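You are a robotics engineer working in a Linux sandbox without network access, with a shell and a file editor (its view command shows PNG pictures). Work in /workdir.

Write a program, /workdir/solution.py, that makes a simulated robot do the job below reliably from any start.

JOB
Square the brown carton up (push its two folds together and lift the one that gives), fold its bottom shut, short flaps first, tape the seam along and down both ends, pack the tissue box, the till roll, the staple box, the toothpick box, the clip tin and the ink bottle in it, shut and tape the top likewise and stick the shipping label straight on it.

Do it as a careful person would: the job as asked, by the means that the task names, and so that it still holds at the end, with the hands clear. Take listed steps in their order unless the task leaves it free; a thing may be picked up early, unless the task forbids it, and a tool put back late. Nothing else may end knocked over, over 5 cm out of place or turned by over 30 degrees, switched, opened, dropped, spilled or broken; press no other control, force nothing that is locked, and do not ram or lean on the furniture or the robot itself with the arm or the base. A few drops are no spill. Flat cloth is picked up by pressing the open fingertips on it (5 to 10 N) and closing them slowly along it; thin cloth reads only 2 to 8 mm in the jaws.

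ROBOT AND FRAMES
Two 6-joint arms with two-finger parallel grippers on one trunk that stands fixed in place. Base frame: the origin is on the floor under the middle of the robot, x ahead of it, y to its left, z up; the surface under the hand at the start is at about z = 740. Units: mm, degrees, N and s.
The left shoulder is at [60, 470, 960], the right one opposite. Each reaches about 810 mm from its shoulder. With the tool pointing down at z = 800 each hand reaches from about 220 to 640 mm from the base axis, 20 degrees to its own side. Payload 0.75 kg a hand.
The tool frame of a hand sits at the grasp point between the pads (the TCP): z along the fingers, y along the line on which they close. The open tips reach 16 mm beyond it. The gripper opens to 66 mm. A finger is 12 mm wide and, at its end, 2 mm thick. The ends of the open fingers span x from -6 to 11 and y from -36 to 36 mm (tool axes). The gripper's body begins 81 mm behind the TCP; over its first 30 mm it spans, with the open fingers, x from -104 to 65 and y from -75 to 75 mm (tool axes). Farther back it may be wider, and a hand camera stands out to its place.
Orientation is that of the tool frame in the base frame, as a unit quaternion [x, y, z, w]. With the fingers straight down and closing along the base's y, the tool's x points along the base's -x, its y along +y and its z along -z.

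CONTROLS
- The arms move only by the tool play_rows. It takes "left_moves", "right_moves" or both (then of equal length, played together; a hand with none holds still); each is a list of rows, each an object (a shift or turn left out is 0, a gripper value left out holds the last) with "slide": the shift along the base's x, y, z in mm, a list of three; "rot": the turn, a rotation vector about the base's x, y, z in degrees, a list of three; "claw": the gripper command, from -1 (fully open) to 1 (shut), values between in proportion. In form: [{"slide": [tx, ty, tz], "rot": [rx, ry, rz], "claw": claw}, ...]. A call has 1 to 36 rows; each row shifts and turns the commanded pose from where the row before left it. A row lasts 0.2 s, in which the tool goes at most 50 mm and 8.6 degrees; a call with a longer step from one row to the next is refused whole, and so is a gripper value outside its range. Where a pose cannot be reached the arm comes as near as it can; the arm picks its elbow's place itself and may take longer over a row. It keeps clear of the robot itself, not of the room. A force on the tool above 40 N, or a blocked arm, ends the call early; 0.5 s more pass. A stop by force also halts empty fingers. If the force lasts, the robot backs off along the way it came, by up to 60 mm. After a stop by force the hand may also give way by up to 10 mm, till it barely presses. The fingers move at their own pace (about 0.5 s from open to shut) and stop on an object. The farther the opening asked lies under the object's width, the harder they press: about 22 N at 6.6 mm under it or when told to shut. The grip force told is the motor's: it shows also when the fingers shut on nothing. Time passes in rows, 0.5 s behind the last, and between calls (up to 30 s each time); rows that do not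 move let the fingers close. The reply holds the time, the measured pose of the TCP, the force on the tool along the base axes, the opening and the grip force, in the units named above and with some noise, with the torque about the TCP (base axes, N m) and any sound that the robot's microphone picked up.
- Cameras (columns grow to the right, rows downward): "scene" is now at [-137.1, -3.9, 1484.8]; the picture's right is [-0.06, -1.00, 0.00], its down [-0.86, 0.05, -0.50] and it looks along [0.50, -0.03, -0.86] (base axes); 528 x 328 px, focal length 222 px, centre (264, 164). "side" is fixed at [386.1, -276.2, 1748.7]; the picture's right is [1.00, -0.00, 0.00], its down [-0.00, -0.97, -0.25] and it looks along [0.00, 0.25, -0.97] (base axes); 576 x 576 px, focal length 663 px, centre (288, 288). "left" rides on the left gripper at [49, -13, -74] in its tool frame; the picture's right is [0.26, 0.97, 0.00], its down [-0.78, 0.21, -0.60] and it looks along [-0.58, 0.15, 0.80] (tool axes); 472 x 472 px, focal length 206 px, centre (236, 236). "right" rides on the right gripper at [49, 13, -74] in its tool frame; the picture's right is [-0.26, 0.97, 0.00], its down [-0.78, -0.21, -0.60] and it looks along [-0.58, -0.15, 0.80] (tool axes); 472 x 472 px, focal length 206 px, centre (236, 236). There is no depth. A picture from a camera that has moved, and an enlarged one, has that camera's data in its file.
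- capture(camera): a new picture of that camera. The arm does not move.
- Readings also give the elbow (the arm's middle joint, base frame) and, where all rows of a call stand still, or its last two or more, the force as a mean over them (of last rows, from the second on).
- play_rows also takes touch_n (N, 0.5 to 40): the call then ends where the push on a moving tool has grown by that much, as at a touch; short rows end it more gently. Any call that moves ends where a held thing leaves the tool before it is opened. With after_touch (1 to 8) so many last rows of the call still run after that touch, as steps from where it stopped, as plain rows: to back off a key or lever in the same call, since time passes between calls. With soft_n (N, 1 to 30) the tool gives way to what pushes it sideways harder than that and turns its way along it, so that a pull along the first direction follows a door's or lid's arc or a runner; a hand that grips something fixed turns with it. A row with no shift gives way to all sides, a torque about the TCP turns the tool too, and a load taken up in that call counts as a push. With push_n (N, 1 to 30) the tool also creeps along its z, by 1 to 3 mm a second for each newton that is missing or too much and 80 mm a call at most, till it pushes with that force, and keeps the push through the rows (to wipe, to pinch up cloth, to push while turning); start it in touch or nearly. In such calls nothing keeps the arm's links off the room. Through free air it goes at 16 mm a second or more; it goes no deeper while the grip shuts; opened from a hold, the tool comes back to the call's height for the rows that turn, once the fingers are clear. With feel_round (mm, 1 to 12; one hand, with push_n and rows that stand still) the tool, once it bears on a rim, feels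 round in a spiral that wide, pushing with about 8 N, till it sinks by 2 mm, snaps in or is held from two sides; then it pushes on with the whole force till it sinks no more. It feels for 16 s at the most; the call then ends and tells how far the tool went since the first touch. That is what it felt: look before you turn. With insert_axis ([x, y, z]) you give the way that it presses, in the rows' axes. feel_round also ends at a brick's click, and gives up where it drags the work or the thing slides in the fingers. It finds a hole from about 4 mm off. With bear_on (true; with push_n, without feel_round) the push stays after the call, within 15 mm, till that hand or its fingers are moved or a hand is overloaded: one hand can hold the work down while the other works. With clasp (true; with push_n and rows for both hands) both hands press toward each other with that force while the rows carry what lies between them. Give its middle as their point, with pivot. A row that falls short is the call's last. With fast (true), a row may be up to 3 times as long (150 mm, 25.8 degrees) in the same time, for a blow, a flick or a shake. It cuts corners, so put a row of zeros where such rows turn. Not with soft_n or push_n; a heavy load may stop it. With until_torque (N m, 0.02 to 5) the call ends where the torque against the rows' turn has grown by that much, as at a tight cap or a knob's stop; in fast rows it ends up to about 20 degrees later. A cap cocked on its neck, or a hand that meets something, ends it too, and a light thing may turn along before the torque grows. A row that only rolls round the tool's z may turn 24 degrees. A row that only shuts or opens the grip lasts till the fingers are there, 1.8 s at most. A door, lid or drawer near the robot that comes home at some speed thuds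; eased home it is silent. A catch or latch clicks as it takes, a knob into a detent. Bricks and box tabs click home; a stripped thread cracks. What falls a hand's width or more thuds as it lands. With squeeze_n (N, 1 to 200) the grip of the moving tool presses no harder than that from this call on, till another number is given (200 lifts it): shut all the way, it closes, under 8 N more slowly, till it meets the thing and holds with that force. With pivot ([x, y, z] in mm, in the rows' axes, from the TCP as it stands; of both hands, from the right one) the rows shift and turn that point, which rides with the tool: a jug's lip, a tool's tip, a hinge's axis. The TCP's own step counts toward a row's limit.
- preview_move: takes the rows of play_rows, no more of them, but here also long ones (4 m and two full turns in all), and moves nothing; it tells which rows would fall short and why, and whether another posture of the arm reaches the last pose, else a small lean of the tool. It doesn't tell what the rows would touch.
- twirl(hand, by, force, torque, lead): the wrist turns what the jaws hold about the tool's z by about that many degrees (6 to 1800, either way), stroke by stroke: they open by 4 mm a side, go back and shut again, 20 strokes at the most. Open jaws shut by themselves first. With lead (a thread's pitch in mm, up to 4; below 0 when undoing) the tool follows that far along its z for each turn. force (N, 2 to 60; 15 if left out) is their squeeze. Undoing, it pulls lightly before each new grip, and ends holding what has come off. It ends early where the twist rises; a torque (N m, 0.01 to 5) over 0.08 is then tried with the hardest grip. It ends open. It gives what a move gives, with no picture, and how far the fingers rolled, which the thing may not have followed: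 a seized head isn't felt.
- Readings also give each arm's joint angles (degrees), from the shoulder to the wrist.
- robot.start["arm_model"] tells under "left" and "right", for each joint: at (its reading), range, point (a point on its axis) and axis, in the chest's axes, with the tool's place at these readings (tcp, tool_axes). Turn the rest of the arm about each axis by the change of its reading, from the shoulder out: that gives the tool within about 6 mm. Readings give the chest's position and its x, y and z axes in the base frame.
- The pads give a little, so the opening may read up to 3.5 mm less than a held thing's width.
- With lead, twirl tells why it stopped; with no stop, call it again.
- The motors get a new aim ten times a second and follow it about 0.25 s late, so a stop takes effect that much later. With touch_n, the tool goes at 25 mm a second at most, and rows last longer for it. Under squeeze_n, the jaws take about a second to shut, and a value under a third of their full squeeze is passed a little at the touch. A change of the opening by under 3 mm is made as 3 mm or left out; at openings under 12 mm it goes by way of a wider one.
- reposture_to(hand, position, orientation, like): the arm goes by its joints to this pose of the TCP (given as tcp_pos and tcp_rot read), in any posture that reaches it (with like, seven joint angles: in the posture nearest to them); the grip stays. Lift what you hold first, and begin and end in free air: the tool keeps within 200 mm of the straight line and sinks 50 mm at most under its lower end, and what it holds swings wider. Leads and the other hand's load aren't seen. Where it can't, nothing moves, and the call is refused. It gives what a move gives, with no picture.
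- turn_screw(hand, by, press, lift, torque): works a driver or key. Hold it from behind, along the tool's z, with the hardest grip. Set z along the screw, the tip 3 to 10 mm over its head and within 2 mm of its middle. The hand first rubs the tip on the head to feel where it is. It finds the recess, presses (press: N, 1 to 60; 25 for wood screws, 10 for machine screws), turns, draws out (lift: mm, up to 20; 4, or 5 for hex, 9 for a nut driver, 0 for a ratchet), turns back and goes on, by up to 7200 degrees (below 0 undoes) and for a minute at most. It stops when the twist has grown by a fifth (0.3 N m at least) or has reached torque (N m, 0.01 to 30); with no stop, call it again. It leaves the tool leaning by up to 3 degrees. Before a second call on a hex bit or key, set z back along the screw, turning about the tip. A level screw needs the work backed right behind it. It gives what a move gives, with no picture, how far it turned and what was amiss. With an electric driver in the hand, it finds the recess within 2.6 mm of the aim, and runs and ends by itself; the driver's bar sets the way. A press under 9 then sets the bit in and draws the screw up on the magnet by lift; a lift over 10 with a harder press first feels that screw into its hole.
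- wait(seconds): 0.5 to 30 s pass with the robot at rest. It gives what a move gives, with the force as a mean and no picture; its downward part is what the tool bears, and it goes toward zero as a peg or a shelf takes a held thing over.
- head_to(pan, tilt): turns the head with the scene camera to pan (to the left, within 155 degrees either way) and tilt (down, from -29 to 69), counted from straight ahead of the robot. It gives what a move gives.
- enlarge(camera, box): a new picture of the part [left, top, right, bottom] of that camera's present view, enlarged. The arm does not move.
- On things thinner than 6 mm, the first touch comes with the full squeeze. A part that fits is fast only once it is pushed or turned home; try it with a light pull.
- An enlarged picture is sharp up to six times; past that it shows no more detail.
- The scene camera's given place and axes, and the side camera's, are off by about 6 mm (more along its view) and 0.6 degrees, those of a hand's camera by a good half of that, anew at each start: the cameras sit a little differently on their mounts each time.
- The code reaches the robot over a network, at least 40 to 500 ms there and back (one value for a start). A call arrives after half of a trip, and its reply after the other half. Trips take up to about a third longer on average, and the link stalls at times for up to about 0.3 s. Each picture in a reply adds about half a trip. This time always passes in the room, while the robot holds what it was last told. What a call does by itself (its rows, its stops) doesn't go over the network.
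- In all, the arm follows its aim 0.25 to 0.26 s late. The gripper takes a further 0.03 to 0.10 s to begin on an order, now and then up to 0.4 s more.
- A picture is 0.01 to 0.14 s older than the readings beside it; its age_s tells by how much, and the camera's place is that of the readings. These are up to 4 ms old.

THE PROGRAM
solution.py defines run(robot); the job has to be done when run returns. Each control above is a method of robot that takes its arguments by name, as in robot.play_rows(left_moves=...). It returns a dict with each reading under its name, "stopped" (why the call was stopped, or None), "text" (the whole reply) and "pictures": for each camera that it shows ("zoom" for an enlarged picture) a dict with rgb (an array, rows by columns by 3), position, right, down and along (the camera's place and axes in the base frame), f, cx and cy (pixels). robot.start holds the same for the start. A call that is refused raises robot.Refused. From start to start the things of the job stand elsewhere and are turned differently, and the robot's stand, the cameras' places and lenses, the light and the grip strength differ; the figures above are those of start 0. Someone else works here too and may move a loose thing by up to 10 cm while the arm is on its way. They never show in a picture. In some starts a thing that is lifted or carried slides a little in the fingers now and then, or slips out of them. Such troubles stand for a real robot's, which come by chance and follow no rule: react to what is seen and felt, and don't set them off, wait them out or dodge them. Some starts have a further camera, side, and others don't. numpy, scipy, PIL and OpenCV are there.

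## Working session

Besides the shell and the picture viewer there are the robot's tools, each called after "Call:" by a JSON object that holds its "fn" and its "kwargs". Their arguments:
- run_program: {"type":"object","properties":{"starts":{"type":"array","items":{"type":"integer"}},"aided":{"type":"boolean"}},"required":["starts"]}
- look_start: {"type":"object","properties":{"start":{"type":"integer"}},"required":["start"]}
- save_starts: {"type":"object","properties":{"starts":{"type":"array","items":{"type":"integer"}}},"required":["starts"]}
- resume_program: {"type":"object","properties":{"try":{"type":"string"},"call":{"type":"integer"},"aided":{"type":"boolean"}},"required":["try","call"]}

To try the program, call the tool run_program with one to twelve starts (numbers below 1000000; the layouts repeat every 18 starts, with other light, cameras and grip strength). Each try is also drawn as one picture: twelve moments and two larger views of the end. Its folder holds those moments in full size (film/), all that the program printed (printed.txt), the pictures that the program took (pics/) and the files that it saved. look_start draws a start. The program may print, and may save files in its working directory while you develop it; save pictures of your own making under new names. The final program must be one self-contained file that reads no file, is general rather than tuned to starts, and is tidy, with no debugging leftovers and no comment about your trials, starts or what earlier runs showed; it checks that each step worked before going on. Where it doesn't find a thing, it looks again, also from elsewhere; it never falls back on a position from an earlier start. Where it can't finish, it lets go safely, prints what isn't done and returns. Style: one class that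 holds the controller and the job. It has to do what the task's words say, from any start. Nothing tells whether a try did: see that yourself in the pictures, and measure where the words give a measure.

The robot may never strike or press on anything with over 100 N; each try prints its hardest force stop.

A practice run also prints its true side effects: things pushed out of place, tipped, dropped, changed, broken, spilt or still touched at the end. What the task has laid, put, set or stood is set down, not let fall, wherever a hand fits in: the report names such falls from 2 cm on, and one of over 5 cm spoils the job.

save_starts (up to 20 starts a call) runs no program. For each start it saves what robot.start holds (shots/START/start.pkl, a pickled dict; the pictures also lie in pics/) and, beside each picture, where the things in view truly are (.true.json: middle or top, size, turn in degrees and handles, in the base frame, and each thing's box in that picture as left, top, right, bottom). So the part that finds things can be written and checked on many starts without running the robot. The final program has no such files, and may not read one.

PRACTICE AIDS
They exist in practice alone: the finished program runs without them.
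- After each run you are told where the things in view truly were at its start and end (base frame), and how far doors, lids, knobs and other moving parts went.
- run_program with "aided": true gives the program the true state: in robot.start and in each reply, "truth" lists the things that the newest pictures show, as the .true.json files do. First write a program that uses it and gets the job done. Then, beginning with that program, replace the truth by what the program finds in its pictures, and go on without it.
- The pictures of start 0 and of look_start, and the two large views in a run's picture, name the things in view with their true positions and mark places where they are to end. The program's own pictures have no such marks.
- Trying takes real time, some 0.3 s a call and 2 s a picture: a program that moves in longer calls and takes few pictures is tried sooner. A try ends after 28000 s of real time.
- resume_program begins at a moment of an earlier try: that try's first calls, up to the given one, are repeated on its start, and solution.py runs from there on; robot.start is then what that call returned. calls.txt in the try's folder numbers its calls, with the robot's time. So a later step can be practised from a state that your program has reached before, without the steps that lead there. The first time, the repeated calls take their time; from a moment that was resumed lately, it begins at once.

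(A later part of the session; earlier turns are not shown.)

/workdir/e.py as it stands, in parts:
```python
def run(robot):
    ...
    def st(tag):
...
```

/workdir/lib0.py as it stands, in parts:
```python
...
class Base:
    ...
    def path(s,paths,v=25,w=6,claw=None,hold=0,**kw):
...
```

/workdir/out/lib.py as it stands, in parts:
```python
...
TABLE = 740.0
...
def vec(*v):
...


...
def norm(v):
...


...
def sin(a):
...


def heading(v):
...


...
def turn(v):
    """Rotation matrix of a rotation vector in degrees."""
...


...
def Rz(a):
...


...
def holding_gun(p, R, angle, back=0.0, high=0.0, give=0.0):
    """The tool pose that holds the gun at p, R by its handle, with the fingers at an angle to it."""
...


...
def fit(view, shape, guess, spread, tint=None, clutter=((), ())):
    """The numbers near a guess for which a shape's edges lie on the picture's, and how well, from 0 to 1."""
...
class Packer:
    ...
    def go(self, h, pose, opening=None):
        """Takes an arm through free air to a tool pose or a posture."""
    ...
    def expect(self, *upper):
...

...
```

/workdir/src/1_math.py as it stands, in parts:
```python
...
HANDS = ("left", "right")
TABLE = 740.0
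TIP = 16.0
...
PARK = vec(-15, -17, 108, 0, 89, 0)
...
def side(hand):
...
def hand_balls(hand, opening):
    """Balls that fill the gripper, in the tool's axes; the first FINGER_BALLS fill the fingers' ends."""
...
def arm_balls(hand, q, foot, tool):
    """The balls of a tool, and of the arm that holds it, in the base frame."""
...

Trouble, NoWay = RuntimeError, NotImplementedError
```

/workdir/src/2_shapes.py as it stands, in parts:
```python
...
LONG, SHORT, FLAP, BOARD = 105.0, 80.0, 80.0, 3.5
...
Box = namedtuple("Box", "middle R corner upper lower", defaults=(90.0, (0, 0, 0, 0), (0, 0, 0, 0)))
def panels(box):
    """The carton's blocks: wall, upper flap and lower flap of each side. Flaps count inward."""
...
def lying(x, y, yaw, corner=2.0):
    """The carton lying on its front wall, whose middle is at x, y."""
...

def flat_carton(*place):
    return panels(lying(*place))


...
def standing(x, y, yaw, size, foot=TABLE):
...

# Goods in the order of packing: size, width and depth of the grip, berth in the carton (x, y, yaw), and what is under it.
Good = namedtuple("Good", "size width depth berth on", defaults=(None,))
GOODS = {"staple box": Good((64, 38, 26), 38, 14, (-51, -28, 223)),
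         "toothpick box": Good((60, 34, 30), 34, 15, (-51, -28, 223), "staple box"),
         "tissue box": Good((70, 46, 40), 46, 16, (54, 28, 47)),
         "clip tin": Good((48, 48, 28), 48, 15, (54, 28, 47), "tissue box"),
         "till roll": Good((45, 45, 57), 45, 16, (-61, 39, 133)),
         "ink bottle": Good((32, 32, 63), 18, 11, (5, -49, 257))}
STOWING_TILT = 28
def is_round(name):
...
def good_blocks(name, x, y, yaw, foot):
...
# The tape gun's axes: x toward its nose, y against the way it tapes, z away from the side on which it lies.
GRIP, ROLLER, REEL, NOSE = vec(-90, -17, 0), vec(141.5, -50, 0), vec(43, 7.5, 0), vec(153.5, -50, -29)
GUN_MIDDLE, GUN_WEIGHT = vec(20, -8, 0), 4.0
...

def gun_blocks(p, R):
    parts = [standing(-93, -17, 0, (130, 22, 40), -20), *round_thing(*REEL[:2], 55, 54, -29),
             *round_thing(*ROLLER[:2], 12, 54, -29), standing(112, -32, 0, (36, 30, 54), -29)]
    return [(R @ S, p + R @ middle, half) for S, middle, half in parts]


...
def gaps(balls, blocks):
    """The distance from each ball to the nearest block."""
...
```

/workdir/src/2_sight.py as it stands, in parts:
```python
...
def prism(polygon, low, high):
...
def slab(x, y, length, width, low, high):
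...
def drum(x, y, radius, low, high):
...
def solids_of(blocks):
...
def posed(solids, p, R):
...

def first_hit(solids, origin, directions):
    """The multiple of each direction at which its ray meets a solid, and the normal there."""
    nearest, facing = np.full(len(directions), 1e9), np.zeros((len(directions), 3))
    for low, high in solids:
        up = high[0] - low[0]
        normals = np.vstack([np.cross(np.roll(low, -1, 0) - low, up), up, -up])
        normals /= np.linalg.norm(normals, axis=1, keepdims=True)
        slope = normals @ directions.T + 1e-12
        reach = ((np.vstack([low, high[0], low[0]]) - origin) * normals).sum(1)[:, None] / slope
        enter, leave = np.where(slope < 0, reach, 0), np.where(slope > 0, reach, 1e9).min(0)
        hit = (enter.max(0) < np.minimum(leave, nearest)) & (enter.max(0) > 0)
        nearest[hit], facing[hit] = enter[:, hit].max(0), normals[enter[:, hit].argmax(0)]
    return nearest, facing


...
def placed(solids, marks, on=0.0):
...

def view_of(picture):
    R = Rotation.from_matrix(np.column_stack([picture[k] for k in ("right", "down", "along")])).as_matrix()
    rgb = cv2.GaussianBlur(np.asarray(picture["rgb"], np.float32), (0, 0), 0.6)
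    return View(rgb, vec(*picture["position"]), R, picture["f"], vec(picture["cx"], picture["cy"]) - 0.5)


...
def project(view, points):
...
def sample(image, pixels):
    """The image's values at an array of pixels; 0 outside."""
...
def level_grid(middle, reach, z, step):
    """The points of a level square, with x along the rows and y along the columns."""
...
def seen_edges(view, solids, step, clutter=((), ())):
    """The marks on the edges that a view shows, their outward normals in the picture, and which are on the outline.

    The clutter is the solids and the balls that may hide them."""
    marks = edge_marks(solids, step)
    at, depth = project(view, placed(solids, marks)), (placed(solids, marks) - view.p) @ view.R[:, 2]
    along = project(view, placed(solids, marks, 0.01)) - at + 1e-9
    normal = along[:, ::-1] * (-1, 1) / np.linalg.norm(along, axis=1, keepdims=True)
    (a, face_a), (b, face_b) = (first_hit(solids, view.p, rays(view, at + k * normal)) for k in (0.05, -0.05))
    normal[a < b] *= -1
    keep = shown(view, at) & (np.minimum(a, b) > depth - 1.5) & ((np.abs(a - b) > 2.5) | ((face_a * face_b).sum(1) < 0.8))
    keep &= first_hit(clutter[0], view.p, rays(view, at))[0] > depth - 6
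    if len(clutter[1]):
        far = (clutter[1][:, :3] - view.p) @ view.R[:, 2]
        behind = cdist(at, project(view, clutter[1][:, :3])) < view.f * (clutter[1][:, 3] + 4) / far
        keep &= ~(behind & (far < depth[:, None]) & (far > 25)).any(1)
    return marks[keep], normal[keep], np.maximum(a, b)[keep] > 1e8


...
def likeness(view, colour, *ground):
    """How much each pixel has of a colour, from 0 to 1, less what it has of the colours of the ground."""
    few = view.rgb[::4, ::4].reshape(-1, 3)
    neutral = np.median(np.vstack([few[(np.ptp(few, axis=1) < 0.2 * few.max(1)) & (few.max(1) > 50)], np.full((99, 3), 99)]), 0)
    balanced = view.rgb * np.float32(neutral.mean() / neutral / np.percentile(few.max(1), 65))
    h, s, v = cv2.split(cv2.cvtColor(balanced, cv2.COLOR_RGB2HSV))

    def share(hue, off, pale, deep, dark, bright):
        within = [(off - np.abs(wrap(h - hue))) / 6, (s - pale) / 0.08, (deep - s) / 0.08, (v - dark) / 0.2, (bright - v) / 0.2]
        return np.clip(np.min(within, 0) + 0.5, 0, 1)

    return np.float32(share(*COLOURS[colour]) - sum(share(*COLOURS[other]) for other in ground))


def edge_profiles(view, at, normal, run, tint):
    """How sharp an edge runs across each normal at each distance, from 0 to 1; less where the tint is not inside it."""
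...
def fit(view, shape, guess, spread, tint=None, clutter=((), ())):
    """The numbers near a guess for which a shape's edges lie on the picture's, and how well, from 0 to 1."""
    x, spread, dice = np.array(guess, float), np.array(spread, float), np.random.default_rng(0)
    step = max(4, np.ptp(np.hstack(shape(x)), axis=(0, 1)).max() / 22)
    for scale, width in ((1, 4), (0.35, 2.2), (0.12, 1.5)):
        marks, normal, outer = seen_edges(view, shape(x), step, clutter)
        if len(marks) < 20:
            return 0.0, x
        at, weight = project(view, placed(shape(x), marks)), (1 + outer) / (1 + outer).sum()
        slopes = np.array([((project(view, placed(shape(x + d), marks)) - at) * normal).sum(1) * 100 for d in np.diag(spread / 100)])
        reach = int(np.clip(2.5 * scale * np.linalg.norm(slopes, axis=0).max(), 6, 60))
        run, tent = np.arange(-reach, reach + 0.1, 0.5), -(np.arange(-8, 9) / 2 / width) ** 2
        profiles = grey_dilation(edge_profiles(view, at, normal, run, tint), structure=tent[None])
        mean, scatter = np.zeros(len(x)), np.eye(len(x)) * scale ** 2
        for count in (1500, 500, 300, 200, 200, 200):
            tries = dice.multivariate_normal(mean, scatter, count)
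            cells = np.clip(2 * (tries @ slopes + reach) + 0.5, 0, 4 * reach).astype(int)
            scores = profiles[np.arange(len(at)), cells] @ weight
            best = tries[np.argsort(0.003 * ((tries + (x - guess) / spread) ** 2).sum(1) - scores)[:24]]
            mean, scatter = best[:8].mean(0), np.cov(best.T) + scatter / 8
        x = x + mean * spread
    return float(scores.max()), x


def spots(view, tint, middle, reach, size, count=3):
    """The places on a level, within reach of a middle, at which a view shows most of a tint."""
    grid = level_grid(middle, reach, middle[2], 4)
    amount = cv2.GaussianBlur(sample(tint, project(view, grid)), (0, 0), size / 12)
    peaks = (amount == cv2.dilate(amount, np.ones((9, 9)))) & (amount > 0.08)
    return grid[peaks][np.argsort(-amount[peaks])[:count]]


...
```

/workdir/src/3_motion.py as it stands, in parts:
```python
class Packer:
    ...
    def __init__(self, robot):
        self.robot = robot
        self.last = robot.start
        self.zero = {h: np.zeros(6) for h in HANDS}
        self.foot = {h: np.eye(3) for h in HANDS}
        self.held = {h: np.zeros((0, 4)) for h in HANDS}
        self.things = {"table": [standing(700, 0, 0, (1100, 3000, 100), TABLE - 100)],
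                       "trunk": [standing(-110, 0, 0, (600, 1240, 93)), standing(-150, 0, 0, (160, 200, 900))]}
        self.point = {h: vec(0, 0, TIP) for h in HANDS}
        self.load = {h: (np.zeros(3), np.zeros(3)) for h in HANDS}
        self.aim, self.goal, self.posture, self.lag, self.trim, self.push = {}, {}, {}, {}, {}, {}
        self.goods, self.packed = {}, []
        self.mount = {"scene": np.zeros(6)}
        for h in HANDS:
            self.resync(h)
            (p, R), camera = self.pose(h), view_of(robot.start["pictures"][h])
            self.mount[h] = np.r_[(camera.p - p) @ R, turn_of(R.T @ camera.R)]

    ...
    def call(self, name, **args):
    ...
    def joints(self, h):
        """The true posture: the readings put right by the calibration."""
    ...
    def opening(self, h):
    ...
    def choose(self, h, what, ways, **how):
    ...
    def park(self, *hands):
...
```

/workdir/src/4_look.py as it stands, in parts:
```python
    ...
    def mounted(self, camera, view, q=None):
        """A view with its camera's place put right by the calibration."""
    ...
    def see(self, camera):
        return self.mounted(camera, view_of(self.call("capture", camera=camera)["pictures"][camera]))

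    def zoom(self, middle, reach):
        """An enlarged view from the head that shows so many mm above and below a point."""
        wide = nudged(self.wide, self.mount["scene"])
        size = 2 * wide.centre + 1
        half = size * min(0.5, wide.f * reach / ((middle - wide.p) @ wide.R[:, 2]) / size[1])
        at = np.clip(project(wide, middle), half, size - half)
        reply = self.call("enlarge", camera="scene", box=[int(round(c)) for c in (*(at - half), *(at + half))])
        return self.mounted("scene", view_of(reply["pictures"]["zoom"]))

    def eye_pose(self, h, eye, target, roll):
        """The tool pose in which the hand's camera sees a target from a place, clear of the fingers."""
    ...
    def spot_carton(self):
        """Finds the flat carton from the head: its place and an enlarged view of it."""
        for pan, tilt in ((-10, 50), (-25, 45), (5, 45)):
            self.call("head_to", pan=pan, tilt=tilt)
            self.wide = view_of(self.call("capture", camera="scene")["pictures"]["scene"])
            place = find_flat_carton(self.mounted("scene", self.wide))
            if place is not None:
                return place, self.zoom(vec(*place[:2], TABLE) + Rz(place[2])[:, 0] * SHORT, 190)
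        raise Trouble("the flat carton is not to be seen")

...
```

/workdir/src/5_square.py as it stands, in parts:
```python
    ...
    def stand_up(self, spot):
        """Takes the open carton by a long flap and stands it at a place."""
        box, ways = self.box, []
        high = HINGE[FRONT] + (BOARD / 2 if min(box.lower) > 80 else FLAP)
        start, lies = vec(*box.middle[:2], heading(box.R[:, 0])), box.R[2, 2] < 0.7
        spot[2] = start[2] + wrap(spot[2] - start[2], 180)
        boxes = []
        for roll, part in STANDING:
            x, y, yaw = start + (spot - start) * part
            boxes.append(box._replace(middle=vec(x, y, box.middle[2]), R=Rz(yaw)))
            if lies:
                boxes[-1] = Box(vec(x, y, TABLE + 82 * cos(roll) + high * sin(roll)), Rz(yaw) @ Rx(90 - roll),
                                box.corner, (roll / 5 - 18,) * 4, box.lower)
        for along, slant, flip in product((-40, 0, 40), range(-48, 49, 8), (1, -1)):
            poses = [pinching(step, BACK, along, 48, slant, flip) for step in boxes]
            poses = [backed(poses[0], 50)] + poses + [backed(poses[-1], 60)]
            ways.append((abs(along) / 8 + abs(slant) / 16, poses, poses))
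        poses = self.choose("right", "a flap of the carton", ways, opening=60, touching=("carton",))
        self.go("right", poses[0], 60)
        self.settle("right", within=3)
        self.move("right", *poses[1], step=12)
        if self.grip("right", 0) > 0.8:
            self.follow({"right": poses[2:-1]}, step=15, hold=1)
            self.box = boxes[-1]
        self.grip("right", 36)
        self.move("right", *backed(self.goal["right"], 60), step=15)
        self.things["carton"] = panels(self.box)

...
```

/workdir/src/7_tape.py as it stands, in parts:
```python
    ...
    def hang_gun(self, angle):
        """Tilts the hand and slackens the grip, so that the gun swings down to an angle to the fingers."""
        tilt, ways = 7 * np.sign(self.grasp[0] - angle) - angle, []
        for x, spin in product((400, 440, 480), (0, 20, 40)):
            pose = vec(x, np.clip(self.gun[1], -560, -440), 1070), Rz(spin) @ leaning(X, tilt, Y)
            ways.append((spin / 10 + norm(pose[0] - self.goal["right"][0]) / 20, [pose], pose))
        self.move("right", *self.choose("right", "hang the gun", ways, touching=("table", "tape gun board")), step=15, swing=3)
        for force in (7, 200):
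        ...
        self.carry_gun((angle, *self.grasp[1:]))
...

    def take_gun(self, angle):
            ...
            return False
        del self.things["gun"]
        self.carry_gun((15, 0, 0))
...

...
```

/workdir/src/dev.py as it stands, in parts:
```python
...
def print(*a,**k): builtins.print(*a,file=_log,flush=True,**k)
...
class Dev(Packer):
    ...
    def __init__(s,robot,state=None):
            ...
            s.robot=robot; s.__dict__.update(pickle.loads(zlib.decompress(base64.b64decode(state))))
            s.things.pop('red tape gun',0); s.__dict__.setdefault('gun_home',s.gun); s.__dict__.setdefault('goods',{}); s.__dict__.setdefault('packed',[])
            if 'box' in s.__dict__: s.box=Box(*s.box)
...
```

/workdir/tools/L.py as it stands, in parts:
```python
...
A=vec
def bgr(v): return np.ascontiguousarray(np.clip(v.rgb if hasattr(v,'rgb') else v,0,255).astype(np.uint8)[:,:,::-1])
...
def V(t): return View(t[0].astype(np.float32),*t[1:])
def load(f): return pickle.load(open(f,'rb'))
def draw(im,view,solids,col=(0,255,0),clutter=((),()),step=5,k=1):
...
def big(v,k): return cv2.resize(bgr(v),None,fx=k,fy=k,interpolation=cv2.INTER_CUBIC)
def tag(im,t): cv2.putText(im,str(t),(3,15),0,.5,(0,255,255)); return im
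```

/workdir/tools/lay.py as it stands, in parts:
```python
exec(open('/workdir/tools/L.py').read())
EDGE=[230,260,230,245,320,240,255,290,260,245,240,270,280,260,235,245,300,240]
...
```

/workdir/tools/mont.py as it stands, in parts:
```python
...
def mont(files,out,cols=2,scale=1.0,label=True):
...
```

View /workdir/out/m.png

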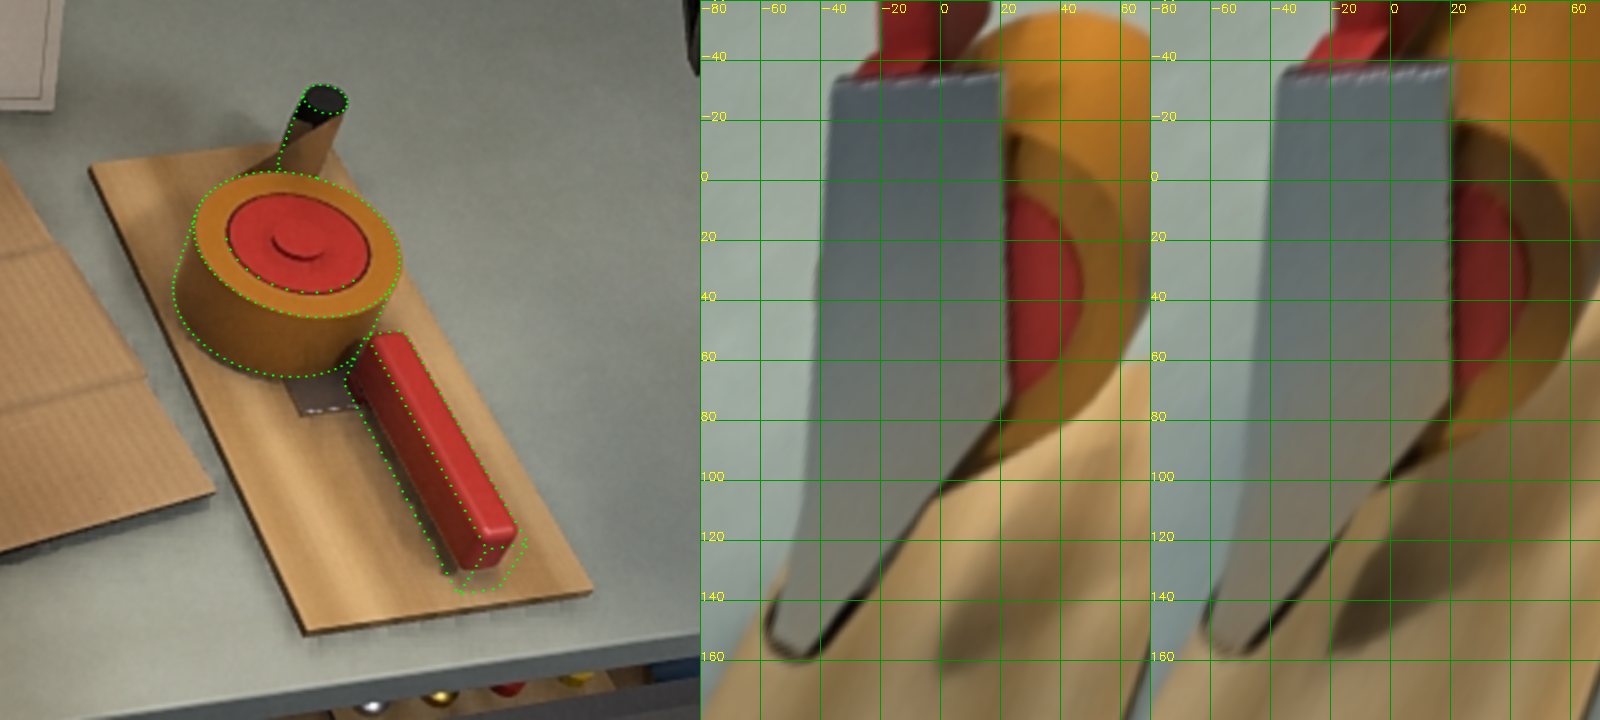

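```bash
cd /workdir && cat > tools/gunfit.py <<'EOF'
exec(open('/workdir/tools/L.py').read())
def gun(x): return [slab((x[0]+x[1])/2,x[2],x[1]-x[0],x[3],-x[4],x[4]),drum(x[5],x[6],x[7],-24,24),drum(x[5],x[6],x[8],-24.4,24.4),drum(141.5,-50,12,-x[9],x[9]),prism(x[10:].reshape(-1,2),-29,-27)]
y=A(-153.5,-32,-17,20.5,17,39,8.5,54,37.2,26, -38,-38, 105,-49, 141,-60, 152,-48, 70,21, -40,21)
D=[]
for f in sorted(glob.glob('/workdir/runs/05*/d_*_gun.pkl')):
    d=load(f); t=d['known']['red tape gun']; D.append((V(d['view']),A(*t['centre']),Rz(t['yaw']),A(6,6,.01,.01,.01,2),()))
print(t)
for f in sorted(glob.glob('/workdir/runs/*/d_*_held.pkl')):
    d=load(f)
    if 'head' in d: p,R=holding_gun(np.zeros(3),np.eye(3),*d['true'],-d['wag']); G=d['tool'][1]@R.T; D.append((V(d['head']),d['tool'][0]-G@p,G,A(5,5,5,2,2,2),d['balls']))
sh=lambda d,x,y:posed(gun(y),d[1]+x[:3],d[2]@turn(x[3:]))
xs=[fit(d[0],lambda x:sh(d,x,y),np.zeros(6),d[3],None,((),d[4]))[1] for d in D]
for it,rad in enumerate((6,4,3,2,2)):
    obs=[]
    for d,x in zip(D,xs):
        m,n,o=seen_edges(d[0],sh(d,x,y),6,((),d[4])); at=project(d[0],placed(sh(d,x,y),m)); run=np.arange(-10,10.1,.5); P=edge_profiles(d[0],at,n,run,None)-(run/rad)**2*.5
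        k=P.max(1)>.2; obs.append((m[k],n[k],(at+n*run[P.argmax(1)][:,None])[k]))
    def res(z):
        g=gun(z[:len(y)]); return np.concatenate([(z[:len(y)]-y)/10]+[np.r_[((project(d[0],placed(posed(g,d[1]+x[:3],d[2]@turn(x[3:])),m))-e)*n).sum(1),x/d[3]*2] for d,x,(m,n,e) in zip(D,z[len(y):].reshape(-1,6),obs)])
    _drum=drum; drum=lambda x,y,r,a,b:A(x,y,0)+_drum(0,0,54 if r>45 else 37 if r>20 else 12,a,b)*A(*[r/(54 if r>45 else 37 if r>20 else 12)]*2,1) if it==0 else None
    if it==0: D0=_drum; drum=lambda x,y,r,a,b:A(x,y,0)+D0(0,0,54 if r>45 else 37 if r>20 else 12,a,b)*A(*[r/(54 if r>45 else 37 if r>20 else 12)]*2,1)
    else: drum=_drum
    z=least_squares(res,np.r_[y,np.ravel(xs)],loss='cauchy',f_scale=rad/3,max_nfev=8).x; y,xs=z[:len(y)],z[len(y):].reshape(-1,6); print(y)
print(xs[:12,[0,1,5]].mean(0)); print(xs[12:]); print([round(fit(d[0],lambda x:sh(d,x,y),np.zeros(6),d[3],None,((),d[4]))[0],2) for d in D])
ims=[]
for i in (11,-2,-1):
    S=sh(D[i],xs[i],y); c=project(D[i][0],D[i][1])[0]*2.5; ims.append(draw(big(D[i][0],2.5),D[i][0],S,k=2.5)[:,int(c)-260:int(c)+260])
cv2.imwrite('/workdir/out/m.png',np.hstack(ims))
EOF
time python3 tools/gunfit.py
```

```text
{'name': 'red tape gun', 'centre': [436.0, -486.0, 777.0], 'size': [307.0, 125.0, 58.0], 'yaw': -1.0, 'tilt': 0, 'foot_top_z': [748.0, 806.0], 'handles': [[342.0, -502.0, 777.0]]}
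[-149.7  -23.2  -16.5   19.4   15.7   38.6    8.9   53.7   37.8   27.3  -37.1  -33.1  107.1  -48.3  141.1  -61.   154.5  -48.9   71.1   21.3  -36.9   23.6]
[-149.3  -22.1  -17.1   19.3   14.8   38.5    8.8   53.7   38.1   27.1  -37.3  -32.6  106.7  -47.8  141.8  -60.4  156.3  -50.6   70.7   21.3  -37.1   23.9]
[-150.   -22.7  -17.    19.5   14.6   37.8    9.1   53.7   38.1   26.5  -38.1  -32.5  107.9  -47.5  143.2  -63.1  154.8  -49.7   70.    21.6  -37.9   24.1]
[-149.8  -22.4  -17.3   19.7   14.5   37.9    8.9   53.7   38.1   26.7  -38.   -32.8  106.3  -47.5  144.2  -63.2  153.   -50.    70.4   21.1  -37.9   23.8]
[-149.7  -22.4  -17.4   19.8   14.4   38.     8.8   53.7   38.1   26.8  -37.9  -32.8  105.8  -47.5  144.1  -62.8  152.5  -49.8   70.    21.3  -37.8   23.7]
[-2.6  2.   0.1]
[[-0.8 -4.6 -0.1  1.3 -0.2 -0.8]
 [ 0.4 -2.2 -0.9  1.7 -0.9 -0.7]
 [ 1.5 -3.8 -1.8  0.9 -0.4 -0.2]]
[0.71, 0.72, 0.73, 0.79, 0.75, 0.76, 0.75, 0.74, 0.68, 0.72, 0.7, 0.74, 0.63, 0.7, 0.67]
real	0m7.005s
user	0m10.818s
sys	0m0.168s
```

View /workdir/out/m.png

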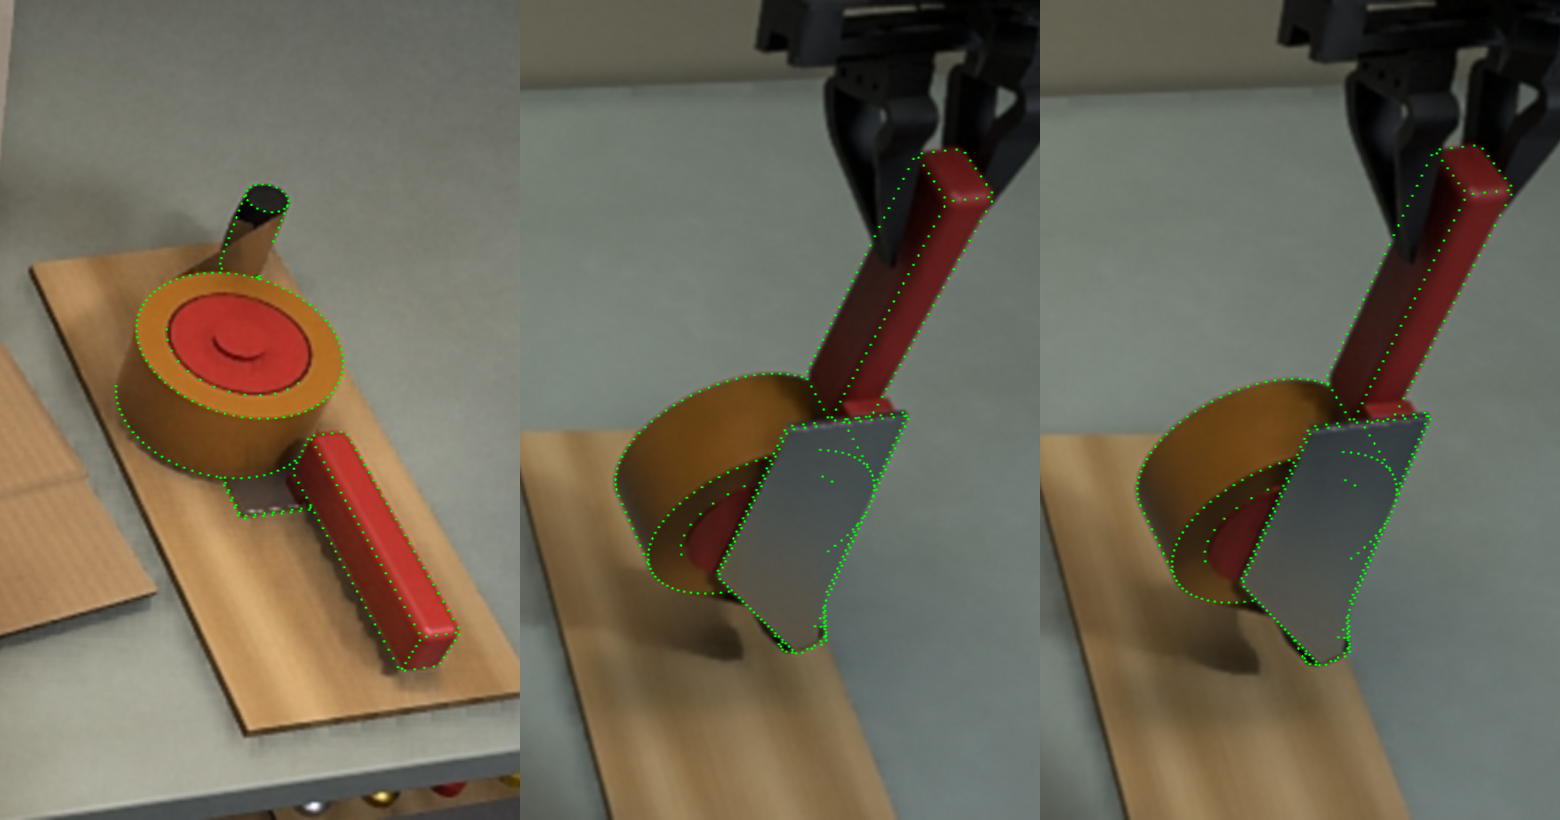

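```bash
cd /workdir
python3 - <<'EOF'
s=open('src/2_sight.py').read()
s=s.replace("for k in (0.05, -0.05))","for k in (0.01, -0.01))")
s=s.replace('''def first_hit(''','''GUN = [slab(-86, -17.4, 127.5, 20, -14.5, 14.5), drum(38, 8.8, 53.7, -24, 24), drum(38, 8.8, 38, 0, 24.4),
       drum(*ROLLER[:2], 12, -27, 27), prism([(-38, -33), (151, -52), (70, 21.3), (-38, 23.7)], -29, -27)]
LABEL, FEEDER = slab(0, 0, 76, 114, 0, 0.5), slab(0, 30.5, 118.5, 107.5, -75, -2)


def at_place(solids, x, y, yaw, foot):
    return posed(solids, vec(x, y, foot), Rz(yaw))


def good_solids(name):
    a, b, c = GOODS[name].size
    if GOODS[name].width < b:
        return [drum(0, 0, a / 2, 0, 39), drum(0, 0, GOODS[name].width / 2, 50, c)]
    return [drum(0, 0, a / 2, 0, c) if is_round(name) else slab(0, 0, a, b, 0, c)]


def first_hit(''',1)
s=s.replace('''def view_of(picture):
    R = Rotation.from_matrix(np.column_stack([picture[k] for k in ("right", "down", "along")])).as_matrix()
    rgb = cv2.GaussianBlur(np.asarray(picture["rgb"], np.float32), (0, 0), 0.6)
''','''def balance(picture):
    """The gains that make the table grey in a camera's pictures."""
    pixels = np.asarray(picture["rgb"], float).reshape(-1, 3)
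    grey = pixels[(np.ptp(pixels, axis=1) < 0.22 * pixels.max(1)) & (pixels.max(1) > 70)]
    grey = np.median(grey / grey.mean(1, keepdims=True), 0) if len(grey) > 999 else np.ones(3)
    return 1 / grey


def view_of(picture, gains=1):
    R = Rotation.from_matrix(np.column_stack([picture[k] for k in ("right", "down", "along")])).as_matrix()
    rgb = cv2.GaussianBlur(np.float32(np.asarray(picture["rgb"]) * gains), (0, 0), 0.6)
''')
i=s.index('    few = view.rgb[::4'); j=s.index('    def share')
s=s[:i]+'''    h, s, v = cv2.split(cv2.cvtColor(view.rgb, cv2.COLOR_RGB2HSV))
    v = v / max(30, np.percentile(v[::4, ::4], 65))

'''+s[j:]
open('src/2_sight.py','w').write(s)
s=open('src/2_shapes.py').read()
s=s.replace('''def flat_carton(''','''def measures(box):
    return vec(*box.middle[:2], heading(box.R[:, 0]), box.corner, *box.upper)


def remeasured(box, x, y, yaw, corner, *upper):
    """The carton in the same attitude with other measures."""
    z = TABLE + BOARD + SHORT * sin(corner) if lies(box) else box.middle[2]
    return Box(vec(x, y, z), Rz(yaw - heading(box.R[:, 0])) @ box.R, corner, upper, box.lower)


def lies(box):
    return box.R[2, 2] < 0.7


def flat_carton(''',1)
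open('src/2_shapes.py','w').write(s)
EOF
cat > /tmp/b.py <<'EOF'
exec(open('/workdir/tools/L.py').read())
for n in (0,1,3,10,11,16):
    S=load(f'/workdir/shots/{n}/start.pkl'); print(n,*[f'{c} {(balance(p)*100).round()}' for c,p in S['pictures'].items()],end=' | ')
    f=sorted(glob.glob(f'/workdir/runs/*start{n}/d_*_goods.pkl'))[0]; print((balance({'rgb':load(f)['view'][0]})*100).round(),[(balance({'rgb':cv2.imread(g)[...,::-1]})*100).round() for g in sorted(glob.glob(os.path.dirname(f)+'/pics/*left.png'))[2:4]])
EDGE=[230,260,230,245,320,240,255,290,260,245,240,270,280,260,235,245,300,240]
for f in sorted(glob.glob('/workdir/runs/05*/d_*_gun.pkl')):
    d=load(f); v=V(d['wide']); n=int(f.split('start')[1].split('/')[0])
    g=level_grid((480,-100),500,TABLE,2)[80:220]; b=np.log(sample(v.rgb,project(v,g)).mean(2)+20); st=np.median(b[4:]-b[:-4],1); xs=g[2:-2,0,0]
    pk=np.flatnonzero((st==maximum_filter1d(st,5))&(st>.05)); print(n,EDGE[n],[(int(xs[i]),round(float(st[i]),2)) for i in pk])
F=sorted(glob.glob('/workdir/runs/*/d_*_box.pkl')); dice=np.random.default_rng(0)
for i in (4,5,7,12,17,18,20,21,28,33,41,52,54):
    d=load(F[i]); v=V(d['view']); v=v._replace(rgb=np.float32(v.rgb*balance({'rgb':v.rgb}))); b=Box(*d['true'])
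    x0=measures(b); sp=A(12,12,5,5,6,6,6,6); tint=likeness(v,'card','grey'); go=lambda g:fit(v,lambda x:solids_of(panels(remeasured(b,*x))),g,sp,tint,((),d['balls'])); q,x=go(x0)
    rs=[(r,go(x0+np.r_[r*Rz(dice.uniform(0,360))[:2,0],[0]*6])) for r in (20,30,40,60,100) for k in range(6)]
    print(i,'%.2f'%q,'wrong',sorted([int(r[0]*100) for _,r in rs if norm((r[1]-x)[:3])>4])[-5:],'found',[k for k,r in rs if norm((r[1]-x)[:3])<4])
EOF
OMP_NUM_THREADS=1 python3 /tmp/b.py
```

```text
0 scene [100.  97. 103.] right [ 96.  98. 108.] left [100.  97. 104.] side [ 99.  97. 104.] | [ 99.  96. 105.] [array([ 99.,  97., 104.]), array([ 99.,  97., 105.])]
1 scene [ 95.  98. 109.] right [ 98.  97. 106.] left [ 96.  97. 109.] side [ 93.  96. 114.] | [ 94.  97. 111.] [array([ 94.,  97., 110.]), array([ 94.,  97., 109.])]
3 scene [101.  98. 101.] right [103.  98.  99.] left [102.  97. 100.] side [103.  98.  99.] | [101.  97. 102.] [array([103.,  98., 100.]), array([102.,  98., 100.])]
10 scene [104.  96. 100.] right [100.  96. 105.] left [100.  97. 103.] side [101.  96. 103.] | [104.  96. 101.] [array([ 98.,  97., 106.]), array([ 98.,  97., 106.])]
11 scene [102.  97. 101.] right [101.  98. 101.] left [101. 100.  98.] side [101.  97. 102.] | [103.  97. 101.] [array([100., 100., 100.]), array([100., 100., 101.])]
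16 scene [101.  98. 101.] right [100.  98. 102.] left [ 98.  99. 104.] side [100.  99. 102.] | [102.  97. 101.] [array([ 97.,  99., 104.]), array([ 97.,  99., 105.])]Traceback (most recent call last):
  File "/tmp/b.py", line 7, in <module>
    d=load(f); v=V(d['wide']); n=int(f.split('start')[1].split('/')[0])
                   ~^^^^^^^^
KeyError: 'wide'
```

```bash
cd /workdir && sed -i "s/    d=load(f); v=V(d\['wide'\]); n=/    d=load(f)\n    if 'wide' not in d: continue\n    v=V(d['wide']); n=/" /tmp/b.py && OMP_NUM_THREADS=1 python3 /tmp/b.py | tail -n +7
```

```text
1 260 [(236, 0.14), (256, 0.05)]
7 290 [(242, 0.06), (258, 0.1), (264, 0.1)]
2 230 [(220, 0.49)]
6 255 [(242, 0.48)]
4 0.70 wrong [19, 20, 23, 24, 26] found [20, 20, 20, 20, 20, 20, 30, 30, 30, 30, 30, 30, 40, 40, 40, 40, 40, 40, 60, 60]
5 0.56 wrong [16, 18, 21, 26, 27] found [20, 20, 20, 20, 20, 20, 30, 30, 30, 30, 30, 30, 40, 40, 40, 40, 40, 40, 60, 60]
7 0.64 wrong [19, 20, 20, 20, 25] found [20, 20, 20, 20, 20, 20, 30, 30, 30, 30, 30, 30, 40, 40, 40, 40, 40, 40, 60]
12 0.60 wrong [15, 22, 29, 29, 30] found [20, 20, 20, 20, 20, 20, 30, 30, 30, 30, 30, 30, 40, 40, 40, 40, 40, 40, 60]
17 0.68 wrong [15, 21, 22, 30, 34] found [20, 20, 20, 20, 20, 20, 30, 30, 30, 30, 30, 30, 40, 40, 40, 40, 40, 40, 60, 60]
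18 0.62 wrong [22, 27, 29, 32, 33] found [20, 20, 20, 20, 20, 20, 30, 30, 30, 30, 30, 30, 40, 40, 40, 40, 40]
20 0.61 wrong [18, 19, 21, 24, 27] found [20, 20, 20, 20, 20, 20, 30, 30, 30, 30, 30, 30, 40, 40, 40, 40, 40]
21 0.58 wrong [20, 46, 47, 47, 47] found [20, 20, 20, 20, 20, 20, 30, 30, 30, 30, 30, 30, 40, 40, 40, 40, 40]
28 0.47 wrong [14, 15, 15, 17, 19] found [20, 20, 20, 20, 20, 20, 30, 30, 30, 30, 30, 30, 40, 40, 40, 40, 40]
33 0.61 wrong [24, 27, 27, 29, 29] found [20, 20, 20, 20, 20, 20, 30, 30, 30, 30, 30, 30, 40, 40, 40, 40, 40, 40, 60]
41 0.62 wrong [13, 13, 20, 21, 40] found [20, 20, 20, 20, 20, 20, 30, 30, 30, 30, 30, 30, 40, 40, 40, 40, 40, 40, 60, 60]
52 0.63 wrong [21, 22, 31, 32, 32] found [20, 20, 20, 20, 20, 20, 30, 30, 30, 30, 30, 30, 40, 40, 40, 40, 40, 40]
54 0.58 wrong [15, 17, 18, 25, 26] found [20, 20, 20, 20, 20, 20, 30, 30, 30, 30, 30, 30, 40, 40, 40, 40, 40]
```

```bash
cd /workdir && cat > /tmp/b.py <<'EOF'
exec(open('/workdir/tools/L.py').read())
ims=[]
for f in sorted(glob.glob('/workdir/runs/05*/d_*_gun.pkl')):
    d=load(f)
    if 'wide' not in d: continue
    v=V(d['wide']); n=int(f.split('start')[1].split('/')[0])
    g=level_grid((480,-100),780,TABLE,2)[200:350]; ims.append(tag(bgr(sample(v.rgb,project(v,g))[::-1,::-1]),n))
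for n in (4,16,0,12,14,5):
    v=view_of(load(f'/workdir/shots/{n}/start.pkl')['pictures']['scene']); ims.append(tag(bgr(sample(v.rgb,project(v,g))[::-1,::-1]),n))
mont(ims,'/workdir/out/m.png',2)
EOF
python3 /tmp/b.py
```

```text
(no output)
```

View /workdir/out/m.png

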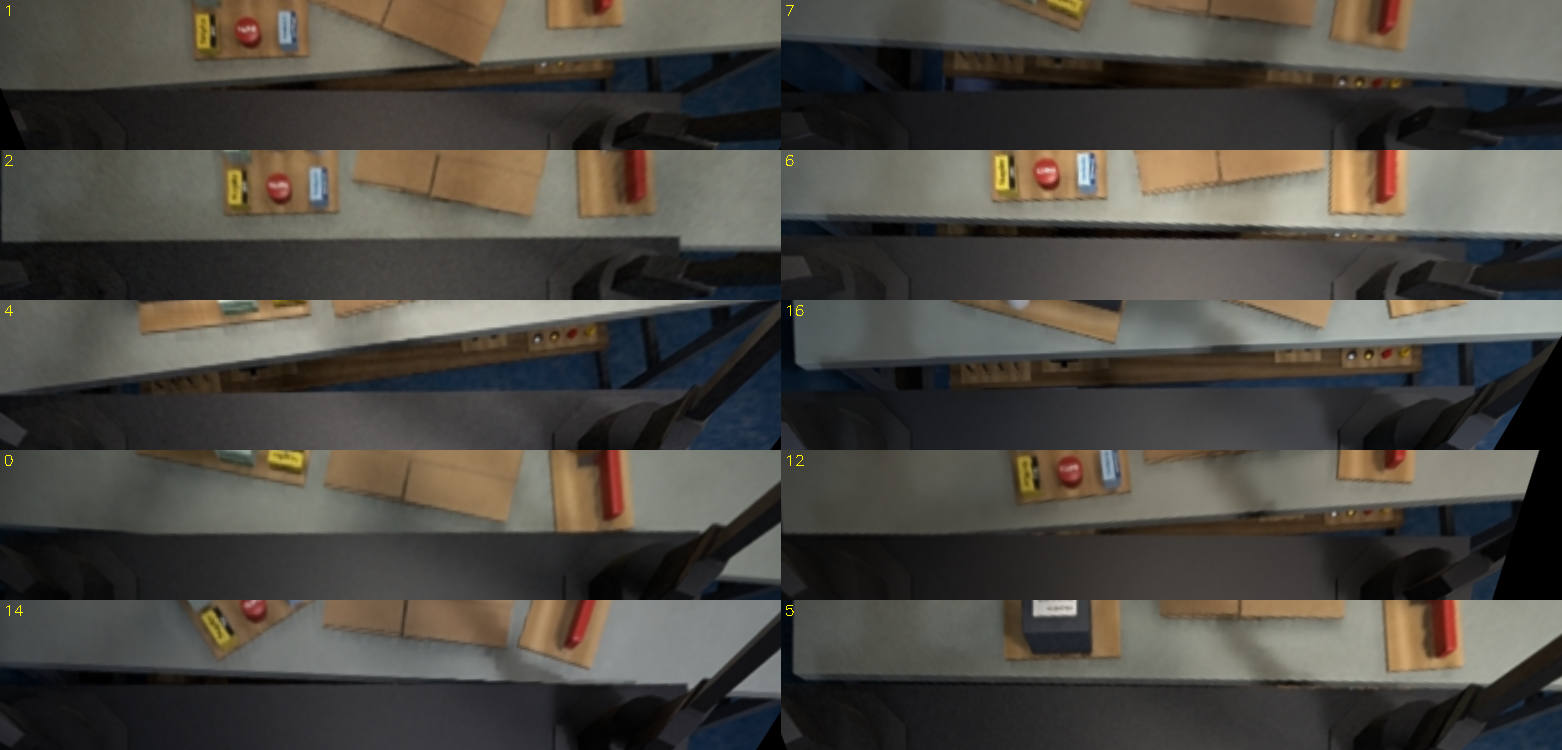

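```bash
cd /workdir && python3 - <<'EOF'
import re
def sub(f,a,b,n=1):
    s=open('src/'+f).read(); assert a in s,(f,a); open('src/'+f,'w').write(s.replace(a,b) if n==0 else s.replace(a,b,n))
sub('2_sight.py',"(1 + outer) / (1 + outer).sum()","(1 + outer) / ((1 + outer).sum() + 12)")
sub('2_sight.py',"(amount > 0.08)","(amount > 0.12)")
sub('2_sight.py','''def spots(view, tint, middle, reach, size, count=3):
    """The places on a level, within reach of a middle, at which a view shows most of a tint."""
    grid = level_grid(middle, reach, middle[2], 4)
    amount = cv2.GaussianBlur(sample(tint, project(view, grid)), (0, 0), size / 12)''','''def spots(view, tint, z):
    """The places on a level at which a view shows much of a tint, the likeliest first."""
    grid = level_grid((450, -150), 600, z, 4)
    amount = cv2.GaussianBlur(sample(np.maximum(tint, 0), project(view, grid)), (0, 0), 3)''')
sub('2_sight.py',"[np.argsort(-amount[peaks])[:count]]","[np.argsort(-amount[peaks])]")
open('src/2_sight.py','a').write('''

def table_edge(view, y):
    """How far ahead the table's top begins, or comes into view, at some y."""
    ahead, steps = np.arange(180, 400, 2.0), []
    for slant in range(-10, 11):
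        line = vec(0, y, TABLE) + np.outer(np.arange(-350, 350, 5), Rz(slant)[:, 1])
        near, far = (np.log(20 + sample(view.rgb, project(view, line + X * (ahead[:, None, None] + d))).mean(2)) for d in (-4, 4))
        steps.append(np.percentile(far - near, 35, axis=1))
    step = np.max(steps, 0)
    return ahead[(step == maximum_filter1d(step, 5)) & (step >= min(0.12, step.max()))].max()
''')
sub('2_shapes.py','''# Goods in the order of packing: size, width and depth of the grip, berth in the carton (x, y, yaw), and what is under it.
Good = namedtuple("Good", "size width depth berth on", defaults=(None,))''','''# Goods in the order of packing: colour, size, width and depth of the grip, berth in the carton, and what is under it.
Good = namedtuple("Good", "colour size width depth berth on", defaults=(None,))''')
for n,c in zip(("staple box","toothpick box","tissue box","clip tin","till roll","ink bottle"),('yellow','blue','green','red','white','ink')): sub('2_shapes.py',f'"{n}": Good(',f'"{n}": Good("{c}", ')
sub('2_shapes.py','vec(43, 7.5, 0)','vec(38, 8.8, 0)')
sub('2_shapes.py','standing(-93, -17, 0, (130, 22, 40), -20)','standing(-87, -17, 0, (130, 22, 32), -16)')
sub('2_shapes.py','''def gun_blocks(p, R):
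    parts =''','''def gun_blocks(p, R):
    parts =''')
sub('2_sight.py',"drum(38, 8.8, 53.7, -24, 24), drum(38, 8.8, 38, 0, 24.4)","drum(*REEL[:2], 53.7, -24, 24), drum(*REEL[:2], 38, 0, 24.4)")
sub('1_math.py','TABLE = 740.0','TABLE, MAT, FEED = 740.0, 748.0, 823.0')
sub('1_math.py','Trouble, NoWay = RuntimeError, NotImplementedError','Trouble, NoWay, Moved = RuntimeError, NotImplementedError, InterruptedError')
sub('3_motion.py','''        self.mount = {"scene": np.zeros(6)}
''','''        self.mount = {"scene": np.zeros(6)}
        self.gains = {camera: balance(robot.start["pictures"][camera]) for camera in ("scene", *HANDS)}
''')
sub('4_look.py','''["pictures"][camera]))''','''["pictures"][camera], self.gains[camera]))''')
sub('4_look.py','''view_of(reply["pictures"]["zoom"])''','''view_of(reply["pictures"]["zoom"], self.gains["scene"])''')
sub('4_look.py','''view_of(self.call("capture", camera="scene")["pictures"]["scene"])''','''view_of(self.call("capture", camera="scene")["pictures"]["scene"], self.gains["scene"])''')
sub('5_square.py',"start, lies = vec(*box.middle[:2], heading(box.R[:, 0])), box.R[2, 2] < 0.7","start = measures(box)[:3]")
sub('5_square.py',"            if lies:","            if lies(box):")
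open('src/4_look.py','a').write('''
    def views(self, near, reach):
        """Views in which to look for a thing: where it should be, all over the table, and from the idle hands."""
        yield self.zoom(near, reach)
        for y in sorted((200, -150, -500), key=lambda y: abs(y - near[1])):
            yield self.zoom(vec(470, y, TABLE + 50), 280)
        for h in HANDS:
            if np.abs(self.posture[h] - PARK).max() < 1:
                ways = [(0, [pose], pose) for roll in range(0, 360, 30)
                        for pose in [self.eye_pose(h, vec(400, -260 * side(h), 1130), vec(470, -200 * side(h), TABLE), roll)]]
                self.go(h, self.choose(h, "look at the table", ways), 66)
                view = self.see(h)
                self.park(h)
                yield view

    def locate(self, name, view, shape, guesses, spread, tint=None):
        """The best fit of a thing's shape from some guesses. The other things and the arms may hide it."""
        solids = solids_of([b for other, bs in self.things.items() if other not in ("table", "sheet", name) for b in bs])
        balls = np.vstack([arm_balls(h, self.joints(h), self.foot[h], hand_balls(h, self.opening(h))) for h in HANDS])
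        fits = (fit(view, shape, guess, spread, tint, (solids, balls)) for guess in guesses)
        return max(fits, key=lambda found: found[0], default=(0.0, None))

    def seek(self, name, near, solids, foot, mark, colours, yaws):
        """The place of a thing that stands on the table and shows a colour at a mark."""
        for view in self.views(vec(*near[:2], MAT + 30), 170):
            tint = likeness(view, *colours)
            likely = [p for p in spots(view, tint, foot(*near[:2]) + mark[2]) if self.edge - 20 < p[0] < 760][:6]
            guesses = [(*(p - Rz(yaw) @ mark)[:2], yaw) for p in likely for yaw in yaws]
            quality, place = self.locate(name, view, lambda x: at_place(solids, *x, foot(*x[:2])), guesses,
                                         (8, 8, 12 if len(yaws) > 1 else 0.01), tint)
            if quality > (0.33 if name in GOODS else 0.55):
                return place
        raise Trouble(f"the {name} is not to be seen")

    def floor(self, x, y):
        boards = [b for name, bs in self.things.items() if name.endswith("board") for b in bs]
        return MAT if not boards or gaps(np.array([(x, y, MAT - 4, 0)]), boards)[0] < 0 else TABLE

    def find_label(self):
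        self.label = self.seek("label", self.label, [LABEL, FEEDER], lambda x, y: FEED, np.zeros(3), ["white"], range(0, 360, 30))
        x, y, _ = self.label + Rz(self.label[2]) @ (0, 27, 0)
        self.things["label"] = [standing(x, y, self.label[2], (120, 116, FEED - MAT), MAT), standing(*self.label, (76, 114, 1), FEED)]

    def find_gun(self):
        self.gun = self.seek("tape gun", self.gun, GUN, lambda x, y: MAT + 29, REEL + 24 * Z, ["red"], range(-180, 180, 30))
        self.things["tape gun"] = gun_blocks(vec(*self.gun[:2], MAT + 29), Rz(self.gun[2]))

    def find_good(self, name):
        colours = [GOODS[name].colour, "card"] + ["grey"] * (not is_round(name))
        x, y, yaw = self.seek(name, self.goods[name], good_solids(name), self.floor, 0.7 * GOODS[name].size[2] * Z, colours,
                              [0] if is_round(name) else range(0, 180, 30))
        self.goods[name] = vec(x, y, yaw, self.floor(x, y))
        self.things[name] = good_blocks(name, *self.goods[name])

    def find_board(self, name, near, size):
        view = self.zoom(vec(*near[:2], MAT), 220)
        _, place = self.locate(name, view, lambda x: at_place([slab(0, 0, *size, 0, MAT - TABLE)], *x, TABLE), [near],
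                               (14, 14, 6), likeness(view, "card", "grey"))
        self.things[name] = [standing(*place, (*size, MAT - TABLE))]

    def find_box(self, *or_else):
        """Finds the carton as it is expected, or else in one of some other states."""
        for view in self.views(self.box.middle, 215):
            tint, best = likeness(view, "card", "grey"), (0, None)
            for shifts in ((-8, 8), (-100, -50, 0, 50, 100)):
                for box in (self.box, *or_else):
                    guesses = [measures(box) + (x, y, 0, 0, 0, 0, 0, 0) for x, y in product(shifts, shifts)]
                    quality, x = self.locate("carton", view, lambda x: solids_of(panels(remeasured(box, *x))), guesses,
                                             (12, 12, 5, 5, *[0.01 if lies(box) else 6] * 4), tint)
                    best = max(best, (quality, remeasured(box, *x)), key=lambda found: found[0])
                if best[0] > 0.42:
                    self.box = best[1]
                    return self.expect(*self.box.upper)
        raise Trouble("the carton is not to be seen")

    def find_flat(self):
        self.box = lying(*self.flat)
        self.find_box()
        self.flat = vec(*panels(self.box)[0][1][:2], heading(self.box.R[:, 0]))

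    def survey(self):
        """Finds the table's edge and all that stands beside the carton."""
        self.edge = table_edge(self.mounted("scene", self.wide), -170)
        self.label, self.gun = self.flat + (0, 300, 0), self.flat - (0, 380, 0)
        self.find_label()
        self.find_gun()
        self.gun_home, middle = self.gun, self.label - Rz(self.label[2]) @ (0, 80, 0)
        self.find_board("gun board", self.gun, (330, 150))
        self.find_board("goods board", middle, (230, 340))
        for name in GOODS:
            self.goods[name] = middle - Rz(middle[2]) @ (0, 60, 0)
            self.find_good(name)
''')
for f in('7_tape.py',):
    s=open('src/'+f).read(); s=s.replace('"tape gun board"','"gun board"').replace('"gun",','"tape gun",').replace('things["gun"]','things["tape gun"]'); open('src/'+f,'w').write(s)
EOF
cat > /tmp/b.py <<'EOF'
exec(open('/workdir/tools/L.py').read())
print([(n,int(table_edge(view_of(load(f'/workdir/shots/{n}/start.pkl')['pictures']['scene']),-170))) for n in range(18)])
EOF
python3 /tmp/b.py
```

```text
[(0, 234), (1, 266), (2, 230), (3, 256), (4, 324), (5, 240), (6, 254), (7, 284), (8, 270), (9, 240), (10, 238), (11, 276), (12, 268), (13, 288), (14, 242), (15, 258), (16, 304), (17, 256)]
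```

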